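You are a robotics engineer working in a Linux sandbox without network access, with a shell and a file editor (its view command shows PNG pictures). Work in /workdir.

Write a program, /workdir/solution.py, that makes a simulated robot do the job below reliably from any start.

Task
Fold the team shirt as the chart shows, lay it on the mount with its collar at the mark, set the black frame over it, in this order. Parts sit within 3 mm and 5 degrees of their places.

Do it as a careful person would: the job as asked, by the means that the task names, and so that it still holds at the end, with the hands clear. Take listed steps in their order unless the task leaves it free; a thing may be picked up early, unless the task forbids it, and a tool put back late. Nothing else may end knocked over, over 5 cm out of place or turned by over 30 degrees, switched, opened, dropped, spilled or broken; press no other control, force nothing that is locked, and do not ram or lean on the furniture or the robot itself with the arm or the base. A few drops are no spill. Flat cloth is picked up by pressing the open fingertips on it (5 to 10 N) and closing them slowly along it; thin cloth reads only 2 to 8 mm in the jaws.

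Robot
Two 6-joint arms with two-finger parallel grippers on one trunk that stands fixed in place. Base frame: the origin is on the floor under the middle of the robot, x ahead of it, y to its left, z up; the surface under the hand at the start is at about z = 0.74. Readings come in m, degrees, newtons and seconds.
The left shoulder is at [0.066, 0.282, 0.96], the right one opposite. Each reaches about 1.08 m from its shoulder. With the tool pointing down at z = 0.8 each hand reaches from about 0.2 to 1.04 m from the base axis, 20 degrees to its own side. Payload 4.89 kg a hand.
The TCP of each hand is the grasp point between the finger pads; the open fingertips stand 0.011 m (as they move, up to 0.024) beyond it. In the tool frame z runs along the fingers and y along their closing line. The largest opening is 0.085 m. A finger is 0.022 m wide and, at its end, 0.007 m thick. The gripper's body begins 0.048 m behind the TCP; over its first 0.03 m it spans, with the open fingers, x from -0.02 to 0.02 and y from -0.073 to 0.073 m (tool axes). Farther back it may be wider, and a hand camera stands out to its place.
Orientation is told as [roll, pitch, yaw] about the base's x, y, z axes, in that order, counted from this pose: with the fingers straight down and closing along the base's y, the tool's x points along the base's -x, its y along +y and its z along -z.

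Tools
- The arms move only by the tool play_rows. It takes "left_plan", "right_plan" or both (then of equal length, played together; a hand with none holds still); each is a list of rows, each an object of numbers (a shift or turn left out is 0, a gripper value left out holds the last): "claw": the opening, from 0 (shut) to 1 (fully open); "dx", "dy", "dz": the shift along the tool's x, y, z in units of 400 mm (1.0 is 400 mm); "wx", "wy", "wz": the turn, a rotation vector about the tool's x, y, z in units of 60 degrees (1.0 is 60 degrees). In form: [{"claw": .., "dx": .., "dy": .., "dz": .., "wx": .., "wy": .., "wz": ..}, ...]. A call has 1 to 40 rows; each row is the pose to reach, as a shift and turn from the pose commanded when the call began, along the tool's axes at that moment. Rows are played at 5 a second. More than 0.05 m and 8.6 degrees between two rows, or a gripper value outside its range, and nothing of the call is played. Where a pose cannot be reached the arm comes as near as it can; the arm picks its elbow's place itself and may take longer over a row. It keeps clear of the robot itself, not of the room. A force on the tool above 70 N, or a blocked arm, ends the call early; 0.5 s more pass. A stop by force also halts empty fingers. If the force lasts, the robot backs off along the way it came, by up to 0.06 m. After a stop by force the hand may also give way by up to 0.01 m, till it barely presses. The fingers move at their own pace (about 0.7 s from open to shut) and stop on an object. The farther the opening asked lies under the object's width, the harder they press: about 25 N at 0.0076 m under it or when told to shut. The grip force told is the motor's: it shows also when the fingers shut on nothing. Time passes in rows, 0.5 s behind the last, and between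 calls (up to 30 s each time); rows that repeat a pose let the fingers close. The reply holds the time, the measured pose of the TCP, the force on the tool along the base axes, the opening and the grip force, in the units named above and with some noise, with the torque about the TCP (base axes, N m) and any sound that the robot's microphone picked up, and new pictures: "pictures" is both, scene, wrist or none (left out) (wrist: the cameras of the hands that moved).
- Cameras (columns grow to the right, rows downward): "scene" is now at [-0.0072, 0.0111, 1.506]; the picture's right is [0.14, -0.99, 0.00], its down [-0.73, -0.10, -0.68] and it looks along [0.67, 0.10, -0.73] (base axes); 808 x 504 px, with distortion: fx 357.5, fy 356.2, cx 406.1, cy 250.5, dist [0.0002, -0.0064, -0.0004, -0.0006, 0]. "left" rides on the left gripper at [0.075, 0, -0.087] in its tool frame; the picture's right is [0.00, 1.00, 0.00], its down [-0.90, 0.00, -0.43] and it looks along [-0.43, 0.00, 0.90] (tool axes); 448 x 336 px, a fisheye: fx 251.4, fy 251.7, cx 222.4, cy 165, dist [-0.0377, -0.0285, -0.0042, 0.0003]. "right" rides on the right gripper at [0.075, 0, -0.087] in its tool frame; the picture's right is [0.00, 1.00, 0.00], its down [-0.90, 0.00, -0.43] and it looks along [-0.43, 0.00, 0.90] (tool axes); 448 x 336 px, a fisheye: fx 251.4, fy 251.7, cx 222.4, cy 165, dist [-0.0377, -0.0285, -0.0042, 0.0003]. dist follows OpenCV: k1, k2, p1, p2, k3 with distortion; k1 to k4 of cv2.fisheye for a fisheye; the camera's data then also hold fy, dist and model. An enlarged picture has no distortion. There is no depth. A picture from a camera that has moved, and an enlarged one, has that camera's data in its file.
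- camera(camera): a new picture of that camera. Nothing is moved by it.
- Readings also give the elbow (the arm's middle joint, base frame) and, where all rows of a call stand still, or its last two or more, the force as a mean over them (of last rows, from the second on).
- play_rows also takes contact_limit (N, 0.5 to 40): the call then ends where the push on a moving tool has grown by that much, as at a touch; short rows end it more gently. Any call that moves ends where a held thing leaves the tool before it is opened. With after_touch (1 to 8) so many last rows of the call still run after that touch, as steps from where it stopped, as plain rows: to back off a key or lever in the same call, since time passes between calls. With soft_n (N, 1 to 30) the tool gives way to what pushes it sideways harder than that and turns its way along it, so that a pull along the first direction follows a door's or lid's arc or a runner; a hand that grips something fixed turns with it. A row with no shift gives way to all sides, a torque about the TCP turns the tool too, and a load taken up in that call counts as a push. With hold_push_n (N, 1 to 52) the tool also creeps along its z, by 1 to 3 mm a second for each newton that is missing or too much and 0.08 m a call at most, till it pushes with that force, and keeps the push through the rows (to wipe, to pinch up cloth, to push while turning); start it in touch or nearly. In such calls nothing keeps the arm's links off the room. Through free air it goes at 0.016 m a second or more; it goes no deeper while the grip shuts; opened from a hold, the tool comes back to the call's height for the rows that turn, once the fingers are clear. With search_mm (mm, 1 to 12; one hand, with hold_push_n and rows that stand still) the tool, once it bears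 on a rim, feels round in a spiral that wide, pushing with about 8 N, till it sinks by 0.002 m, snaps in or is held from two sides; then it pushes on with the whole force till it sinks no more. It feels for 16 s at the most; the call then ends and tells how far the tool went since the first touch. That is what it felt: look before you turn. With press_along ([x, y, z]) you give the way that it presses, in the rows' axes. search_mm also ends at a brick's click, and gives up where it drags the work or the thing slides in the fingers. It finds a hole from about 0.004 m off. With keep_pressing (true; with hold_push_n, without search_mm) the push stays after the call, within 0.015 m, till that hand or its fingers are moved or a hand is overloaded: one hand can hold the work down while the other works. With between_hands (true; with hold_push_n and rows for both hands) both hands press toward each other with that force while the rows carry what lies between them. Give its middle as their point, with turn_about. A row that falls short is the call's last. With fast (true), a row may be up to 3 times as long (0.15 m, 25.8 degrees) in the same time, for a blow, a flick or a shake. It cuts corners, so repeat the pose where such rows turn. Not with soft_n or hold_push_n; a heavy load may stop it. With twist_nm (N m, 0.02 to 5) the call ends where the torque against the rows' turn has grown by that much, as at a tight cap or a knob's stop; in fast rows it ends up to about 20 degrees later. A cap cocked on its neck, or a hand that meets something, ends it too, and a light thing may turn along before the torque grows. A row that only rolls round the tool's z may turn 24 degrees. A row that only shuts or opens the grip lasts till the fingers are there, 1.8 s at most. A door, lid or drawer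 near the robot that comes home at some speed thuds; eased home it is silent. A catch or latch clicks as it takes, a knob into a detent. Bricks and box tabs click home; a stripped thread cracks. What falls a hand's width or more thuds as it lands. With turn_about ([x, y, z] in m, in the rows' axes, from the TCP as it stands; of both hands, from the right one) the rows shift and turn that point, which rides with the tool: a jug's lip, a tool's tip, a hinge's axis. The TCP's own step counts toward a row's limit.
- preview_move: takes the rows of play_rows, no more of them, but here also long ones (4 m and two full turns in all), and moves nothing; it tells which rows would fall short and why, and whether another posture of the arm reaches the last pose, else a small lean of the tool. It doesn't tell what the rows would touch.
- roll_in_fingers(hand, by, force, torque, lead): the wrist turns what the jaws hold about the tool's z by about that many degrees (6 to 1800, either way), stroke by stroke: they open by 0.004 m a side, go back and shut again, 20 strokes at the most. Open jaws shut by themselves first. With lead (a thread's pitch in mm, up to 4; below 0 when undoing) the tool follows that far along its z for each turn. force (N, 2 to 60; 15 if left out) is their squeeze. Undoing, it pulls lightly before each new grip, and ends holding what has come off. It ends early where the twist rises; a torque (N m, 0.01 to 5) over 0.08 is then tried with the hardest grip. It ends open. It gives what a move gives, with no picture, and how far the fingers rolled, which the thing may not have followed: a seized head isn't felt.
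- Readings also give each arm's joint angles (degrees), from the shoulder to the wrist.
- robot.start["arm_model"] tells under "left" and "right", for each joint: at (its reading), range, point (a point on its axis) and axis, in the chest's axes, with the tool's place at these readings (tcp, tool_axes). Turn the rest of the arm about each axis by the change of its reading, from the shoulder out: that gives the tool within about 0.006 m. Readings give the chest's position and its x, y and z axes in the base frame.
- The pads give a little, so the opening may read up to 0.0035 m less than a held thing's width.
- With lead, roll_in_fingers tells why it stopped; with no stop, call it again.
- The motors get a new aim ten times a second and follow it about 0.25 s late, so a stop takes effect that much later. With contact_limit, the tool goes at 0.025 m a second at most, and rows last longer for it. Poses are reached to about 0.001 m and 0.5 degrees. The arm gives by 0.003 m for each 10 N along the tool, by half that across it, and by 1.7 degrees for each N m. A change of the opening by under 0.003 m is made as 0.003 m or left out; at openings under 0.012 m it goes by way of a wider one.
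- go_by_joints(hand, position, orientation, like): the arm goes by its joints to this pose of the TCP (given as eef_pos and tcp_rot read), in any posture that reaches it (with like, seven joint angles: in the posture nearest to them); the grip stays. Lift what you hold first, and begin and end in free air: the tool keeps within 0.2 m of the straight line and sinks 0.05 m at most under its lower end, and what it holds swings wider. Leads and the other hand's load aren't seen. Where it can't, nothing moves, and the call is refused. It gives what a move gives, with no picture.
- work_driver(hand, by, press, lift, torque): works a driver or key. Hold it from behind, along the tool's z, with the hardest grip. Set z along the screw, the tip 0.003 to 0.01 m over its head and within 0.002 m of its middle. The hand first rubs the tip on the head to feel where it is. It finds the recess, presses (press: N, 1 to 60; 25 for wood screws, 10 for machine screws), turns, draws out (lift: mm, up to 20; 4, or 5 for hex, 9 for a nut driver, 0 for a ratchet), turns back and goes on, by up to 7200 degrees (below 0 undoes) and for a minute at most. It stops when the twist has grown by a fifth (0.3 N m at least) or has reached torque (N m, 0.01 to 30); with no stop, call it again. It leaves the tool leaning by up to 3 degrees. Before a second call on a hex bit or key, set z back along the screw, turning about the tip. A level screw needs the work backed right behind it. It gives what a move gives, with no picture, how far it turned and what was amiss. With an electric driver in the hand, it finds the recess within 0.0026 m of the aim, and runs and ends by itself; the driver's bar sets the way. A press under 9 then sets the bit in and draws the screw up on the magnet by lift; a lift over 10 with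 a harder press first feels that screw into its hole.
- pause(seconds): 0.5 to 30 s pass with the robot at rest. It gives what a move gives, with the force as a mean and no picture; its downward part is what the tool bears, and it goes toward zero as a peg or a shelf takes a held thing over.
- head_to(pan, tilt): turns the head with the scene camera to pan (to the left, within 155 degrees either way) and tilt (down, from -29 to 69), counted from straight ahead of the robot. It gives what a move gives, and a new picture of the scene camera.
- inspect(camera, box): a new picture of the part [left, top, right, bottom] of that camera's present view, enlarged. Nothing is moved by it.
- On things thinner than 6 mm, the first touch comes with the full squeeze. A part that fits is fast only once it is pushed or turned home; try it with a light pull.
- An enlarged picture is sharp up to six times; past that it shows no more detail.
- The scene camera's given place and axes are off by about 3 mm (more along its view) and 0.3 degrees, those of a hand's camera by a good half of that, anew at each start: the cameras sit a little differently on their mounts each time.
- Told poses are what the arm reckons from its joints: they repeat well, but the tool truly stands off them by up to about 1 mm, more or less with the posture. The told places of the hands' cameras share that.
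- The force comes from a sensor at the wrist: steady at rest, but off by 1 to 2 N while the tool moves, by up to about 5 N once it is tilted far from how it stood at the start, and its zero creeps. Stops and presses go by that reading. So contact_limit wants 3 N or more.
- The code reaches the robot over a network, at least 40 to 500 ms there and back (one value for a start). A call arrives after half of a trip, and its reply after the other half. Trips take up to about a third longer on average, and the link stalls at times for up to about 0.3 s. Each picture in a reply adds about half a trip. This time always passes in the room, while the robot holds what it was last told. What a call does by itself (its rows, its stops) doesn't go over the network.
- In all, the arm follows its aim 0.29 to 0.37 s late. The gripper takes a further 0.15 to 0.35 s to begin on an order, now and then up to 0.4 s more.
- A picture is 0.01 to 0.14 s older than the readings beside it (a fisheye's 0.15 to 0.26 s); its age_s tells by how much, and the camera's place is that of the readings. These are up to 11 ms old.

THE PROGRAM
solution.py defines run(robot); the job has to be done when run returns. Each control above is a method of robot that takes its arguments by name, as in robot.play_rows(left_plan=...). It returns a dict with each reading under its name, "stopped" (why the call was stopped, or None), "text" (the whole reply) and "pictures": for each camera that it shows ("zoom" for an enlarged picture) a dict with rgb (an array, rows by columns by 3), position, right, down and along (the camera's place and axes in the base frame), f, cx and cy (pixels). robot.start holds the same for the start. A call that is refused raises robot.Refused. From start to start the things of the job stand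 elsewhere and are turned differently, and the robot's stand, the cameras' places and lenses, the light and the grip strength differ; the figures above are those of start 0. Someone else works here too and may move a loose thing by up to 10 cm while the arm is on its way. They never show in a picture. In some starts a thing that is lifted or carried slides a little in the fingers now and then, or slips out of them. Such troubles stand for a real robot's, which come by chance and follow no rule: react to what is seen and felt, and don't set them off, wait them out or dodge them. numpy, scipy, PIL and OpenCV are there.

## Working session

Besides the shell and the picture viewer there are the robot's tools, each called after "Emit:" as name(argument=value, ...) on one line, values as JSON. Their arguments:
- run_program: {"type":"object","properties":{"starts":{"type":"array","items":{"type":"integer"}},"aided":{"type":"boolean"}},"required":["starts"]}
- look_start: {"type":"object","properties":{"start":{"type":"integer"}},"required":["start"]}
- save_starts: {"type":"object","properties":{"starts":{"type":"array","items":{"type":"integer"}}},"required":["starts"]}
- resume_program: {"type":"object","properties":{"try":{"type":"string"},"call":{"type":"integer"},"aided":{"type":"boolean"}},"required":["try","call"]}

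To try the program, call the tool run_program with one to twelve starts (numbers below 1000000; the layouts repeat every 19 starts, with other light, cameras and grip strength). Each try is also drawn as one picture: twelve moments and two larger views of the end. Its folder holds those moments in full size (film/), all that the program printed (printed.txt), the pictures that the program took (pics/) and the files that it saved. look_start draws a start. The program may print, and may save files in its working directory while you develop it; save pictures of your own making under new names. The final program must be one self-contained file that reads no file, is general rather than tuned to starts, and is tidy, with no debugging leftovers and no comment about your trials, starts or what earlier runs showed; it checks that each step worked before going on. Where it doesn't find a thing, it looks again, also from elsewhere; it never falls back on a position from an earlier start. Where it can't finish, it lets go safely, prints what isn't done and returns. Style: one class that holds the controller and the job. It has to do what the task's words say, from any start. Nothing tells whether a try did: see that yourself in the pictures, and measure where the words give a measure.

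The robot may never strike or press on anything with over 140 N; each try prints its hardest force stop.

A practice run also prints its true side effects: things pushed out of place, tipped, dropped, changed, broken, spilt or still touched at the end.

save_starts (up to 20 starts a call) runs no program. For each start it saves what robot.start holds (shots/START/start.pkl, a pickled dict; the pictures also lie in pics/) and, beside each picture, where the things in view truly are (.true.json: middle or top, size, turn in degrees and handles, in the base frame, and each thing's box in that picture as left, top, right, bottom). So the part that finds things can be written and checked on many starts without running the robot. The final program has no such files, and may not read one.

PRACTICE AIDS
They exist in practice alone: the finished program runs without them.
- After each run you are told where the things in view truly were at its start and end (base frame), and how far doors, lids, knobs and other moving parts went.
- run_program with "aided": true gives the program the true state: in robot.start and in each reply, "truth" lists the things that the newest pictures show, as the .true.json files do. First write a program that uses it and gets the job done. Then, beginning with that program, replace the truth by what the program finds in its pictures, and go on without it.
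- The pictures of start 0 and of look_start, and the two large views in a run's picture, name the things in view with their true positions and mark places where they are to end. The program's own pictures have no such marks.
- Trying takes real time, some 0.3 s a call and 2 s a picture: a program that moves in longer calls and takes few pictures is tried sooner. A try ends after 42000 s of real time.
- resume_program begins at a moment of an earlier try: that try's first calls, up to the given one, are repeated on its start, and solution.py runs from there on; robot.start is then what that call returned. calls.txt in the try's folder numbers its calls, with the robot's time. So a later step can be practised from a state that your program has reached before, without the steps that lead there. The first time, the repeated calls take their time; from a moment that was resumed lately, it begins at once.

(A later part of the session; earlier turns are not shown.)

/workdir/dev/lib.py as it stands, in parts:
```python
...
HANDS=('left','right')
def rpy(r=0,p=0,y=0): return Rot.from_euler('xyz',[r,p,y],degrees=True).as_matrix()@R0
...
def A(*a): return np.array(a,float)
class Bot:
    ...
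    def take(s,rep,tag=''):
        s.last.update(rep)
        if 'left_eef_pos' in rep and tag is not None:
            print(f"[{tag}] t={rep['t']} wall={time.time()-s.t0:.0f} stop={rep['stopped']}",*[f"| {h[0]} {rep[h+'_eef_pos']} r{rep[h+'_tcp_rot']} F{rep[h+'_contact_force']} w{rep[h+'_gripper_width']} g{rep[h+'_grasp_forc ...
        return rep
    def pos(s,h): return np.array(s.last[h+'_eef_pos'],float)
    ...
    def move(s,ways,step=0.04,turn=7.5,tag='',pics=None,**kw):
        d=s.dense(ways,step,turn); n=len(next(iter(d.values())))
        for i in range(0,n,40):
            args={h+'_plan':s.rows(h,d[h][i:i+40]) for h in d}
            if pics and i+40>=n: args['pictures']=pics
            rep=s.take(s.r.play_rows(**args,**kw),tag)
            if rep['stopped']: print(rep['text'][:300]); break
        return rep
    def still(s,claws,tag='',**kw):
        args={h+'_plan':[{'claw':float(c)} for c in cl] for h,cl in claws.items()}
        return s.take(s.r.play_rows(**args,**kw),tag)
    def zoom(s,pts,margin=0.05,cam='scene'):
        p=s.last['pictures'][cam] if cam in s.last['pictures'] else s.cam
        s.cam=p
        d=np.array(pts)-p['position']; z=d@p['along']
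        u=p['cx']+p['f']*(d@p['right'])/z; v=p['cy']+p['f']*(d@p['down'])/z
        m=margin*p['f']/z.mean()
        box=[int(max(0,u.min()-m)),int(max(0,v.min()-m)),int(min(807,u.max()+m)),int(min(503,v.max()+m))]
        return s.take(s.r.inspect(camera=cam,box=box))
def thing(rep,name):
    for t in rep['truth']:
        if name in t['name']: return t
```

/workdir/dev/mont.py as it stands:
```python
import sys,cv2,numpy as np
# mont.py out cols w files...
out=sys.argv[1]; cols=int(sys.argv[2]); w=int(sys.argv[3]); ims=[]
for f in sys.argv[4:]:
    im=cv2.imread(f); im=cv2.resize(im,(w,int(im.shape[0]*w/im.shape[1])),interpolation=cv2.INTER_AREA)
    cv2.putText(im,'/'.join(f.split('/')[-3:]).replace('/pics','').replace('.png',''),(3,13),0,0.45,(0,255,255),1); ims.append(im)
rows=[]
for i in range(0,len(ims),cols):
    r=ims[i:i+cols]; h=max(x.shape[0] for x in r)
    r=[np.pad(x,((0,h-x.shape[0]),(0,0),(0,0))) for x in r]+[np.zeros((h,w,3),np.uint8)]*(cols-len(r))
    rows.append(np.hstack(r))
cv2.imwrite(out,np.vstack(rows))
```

View /tmp/m.png

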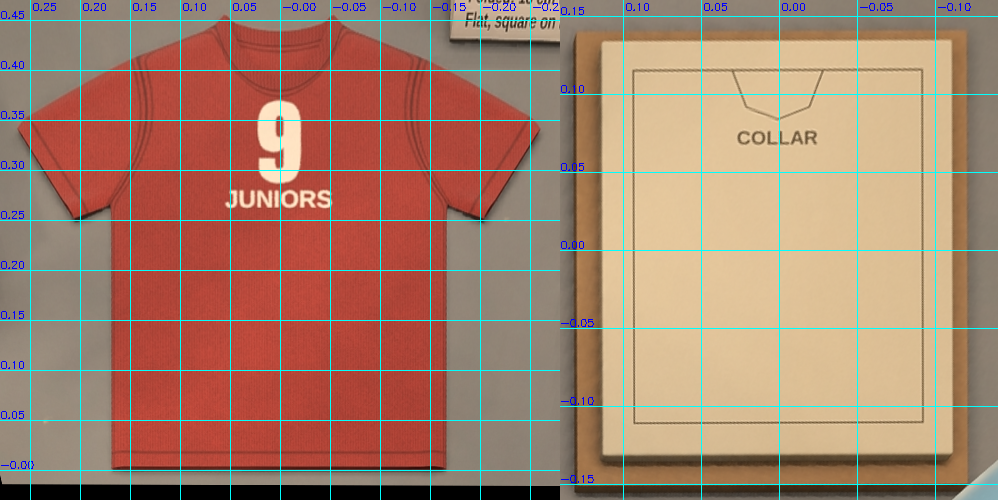

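```bash
cd /workdir
cat >> dev/lib.py <<'EOF'
TZ=0.74
def variant(): return int(os.getcwd().split('start')[-1])//19
def tcp_for(tip,R,ext=0.0235):
    """TCP so that the lowest fingertip edge is at tip"""
    x=R[:,0]; 
    off=R[:,2]*ext-(np.sign(x[2])*0.011*x if abs(x[2])>0.1 else 0)
    return np.array(tip)-off
def shirt_frame(rep):
    sh=thing(rep,'team shirt')
    c=np.array(sh['own_corners']); hem=(c[0]+c[1])/2; neck=np.array(sh['neck'])
    U=neck-hem; U[2]=0; U/=np.linalg.norm(U); V=A(-U[1],U[0],0); yaw=np.degrees(np.arctan2(U[1],U[0]))
    return (lambda u,v,z: A(*(hem+u*U+v*V)[:2],TZ+z)),yaw
def pinch(b,tg,op,force=7,n=3,pics=None):
    """tg: hand -> (point on table, R)"""
    c=op/0.085
    b.move({h:[(tcp_for(p+A(0,0,.07),R),R,c),(tcp_for(p+A(0,0,.012),R),R,c)] for h,(p,R) in tg.items()},tag='above')
    R=next(iter(tg.values()))[1]; pa=[float(x) for x in R.T@A(0,0,-1)]
    b.still({h:[c]*6 for h in tg},hold_push_n=force,press_along=pa,tag='press',**({'pictures':pics} if pics else {}))
    b.still({h:np.linspace(c,0,n+1)[1:].tolist() for h in tg},hold_push_n=force,press_along=pa,tag='close',**({'pictures':pics} if pics else {}))
EOF
cat > dev/e2.py <<'EOF'
sg={'left':1,'right':-1}
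def frame_test(b,robot,k):
    f=thing(robot.start,'box frame'); c=np.array(f['centre']); yaw=f['yaw']+180
    X=A(np.cos(np.radians(yaw)),np.sin(np.radians(yaw)),0); Y=A(-X[1],X[0],0)
    P=lambda x,y,z: A(*(c+x*X+y*Y)[:2],TZ+z)
    b.take(robot.head_to(pan=25,tilt=42))
    h='left'
    if k==0: R=rpy(0,0,yaw-90); g=(-0.12,0)
    else: R=rpy(0,0,yaw); g=(0,-0.14)
    b.move({h:[(P(0,0,.30),rpy(0,0,yaw),0)]},pics='both',tag='look')
    b.move({h:[(P(g[0]*.7,g[1]*.7,.12),R,0)]})
    b.move({h:[(P(g[0]*.7,g[1]*.7,.05),R,0)]},contact_limit=4,step=.01,tag='glass',pics='both')
    z=b.pos(h)[2]-TZ
    b.move({h:[(P(g[0]*.7,g[1]*.7,.13),R,0),(P(*g,.13),R,0)]})
    b.move({h:[(P(*g,.08),R,0)]},contact_limit=4,step=.01,tag='wall',pics='both')
    b.move({h:[(P(*g,.13),R,.4),(P(*g,.13),R,.4),(P(*g,.13),R,.4),(P(*g,max(z+.002,.06)),R,.4)]},pics='both',step=.02)
    b.still({h:[0,0]},tag='shut',pictures='both')
    p=b.pos(h)
    for dz in (.01,.03,.08):
        b.move({h:[(p+A(0,0,dz),R,0)]},step=.005,pics='both',tag='lift')
        r=b.take(robot.pause(seconds=1)); print(r['left_contact_force'],r['left_torque'],thing(b.last,'box frame'))
    b.move({h:[(p+A(-.05,-.15,.08),R,0)]},step=.02,pics='both',tag='carry'); print(thing(b.last,'box frame'))
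    b.move({h:[(p+A(0,0,.08),R,0)]},step=.02,pics='both',tag='carry'); print(thing(b.last,'box frame'))
    b.move({h:[(p,R,0)]},step=.01,pics='both',contact_limit=20)
    b.still({h:[.4,.4]}); b.move({h:[(p+A(0,0,.1),R,.4)]},pics='both')
def run(robot):
    b=Bot(robot); k=variant()
    if k in (0,11): return frame_test(b,robot,k)
    P,yaw=shirt_frame(robot.start)
    b.take(robot.head_to(pan=0,tilt=45))
    box=[P(0,.25,0),P(0,-.25,0),P(.45,.25,0),P(.45,-.25,0)]
    # u, v, close along, opening, tilt0, tilt1
    u,v,ca,op,t0,t1={1:(.010,.145,'u',.024,0,0),2:(.013,.145,'u',.016,0,0),3:(.004,.145,'u',.036,0,0),4:(.003,.14,'v',.024,0,0),5:(.010,.155,'v',.024,30,0),
      6:(.388,.17,'u',.024,0,0),7:(.392,.17,'v',.024,0,30),8:(.363,.21,'u',.024,0,0),9:(.34,.24,'v',.024,0,30),10:(.41,.12,'u',.024,0,0)}[k]
    def Rt(h,t): return rpy(0,-t,yaw)@Rot.from_euler('z',sg[h]*90 if ca=='u' else 0,degrees=True).as_matrix()
    pinch(b,{h:(P(u,sg[h]*v,0),Rt(h,t0)) for h in HANDS},op,pics='wrist')
    def go(path,t,**kw): b.move({h:[(tcp_for(P(a,sg[h]*v,z),Rt(h,t)),Rt(h,t),None) for a,z in path] for h in HANDS},**kw)
    if k<=5:
        go([(.03,.08)],t0,pics='wrist',step=.03)
        go([(.2,.32),(.2,.48)],t1,pics='both')
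        go([(-.08,.48),(-.02,.42),(.42,.03),(.425,.012)],t1,pics='both')
        e=.425; s=1
    else:
        go([(u-.03,.08)],t0,pics='wrist',step=.03)
        go([(.2,.28),(.25,u+.05)],t0,pics='both')
        go([(.42,u+.05),(.42,u+.02),(.38,u-.05),(.05,.04),(.035,.012)],t1,pics='both')
        e=.035; s=-1
    b.zoom(box)
    b.still({h:[.3]*2 for h in HANDS},tag='open')
    go([(e,.06),(.2,.25)],t1,pics='both')
    b.move({h:[(P(.0,sg[h]*.35,.3),Rt(h,t1),None)] for h in HANDS},tag='away',pics='both')
    print(thing(b.zoom(box),'team shirt'))
EOF
cat dev/lib.py dev/e2.py > solution.py
```

```text
(no output)
```

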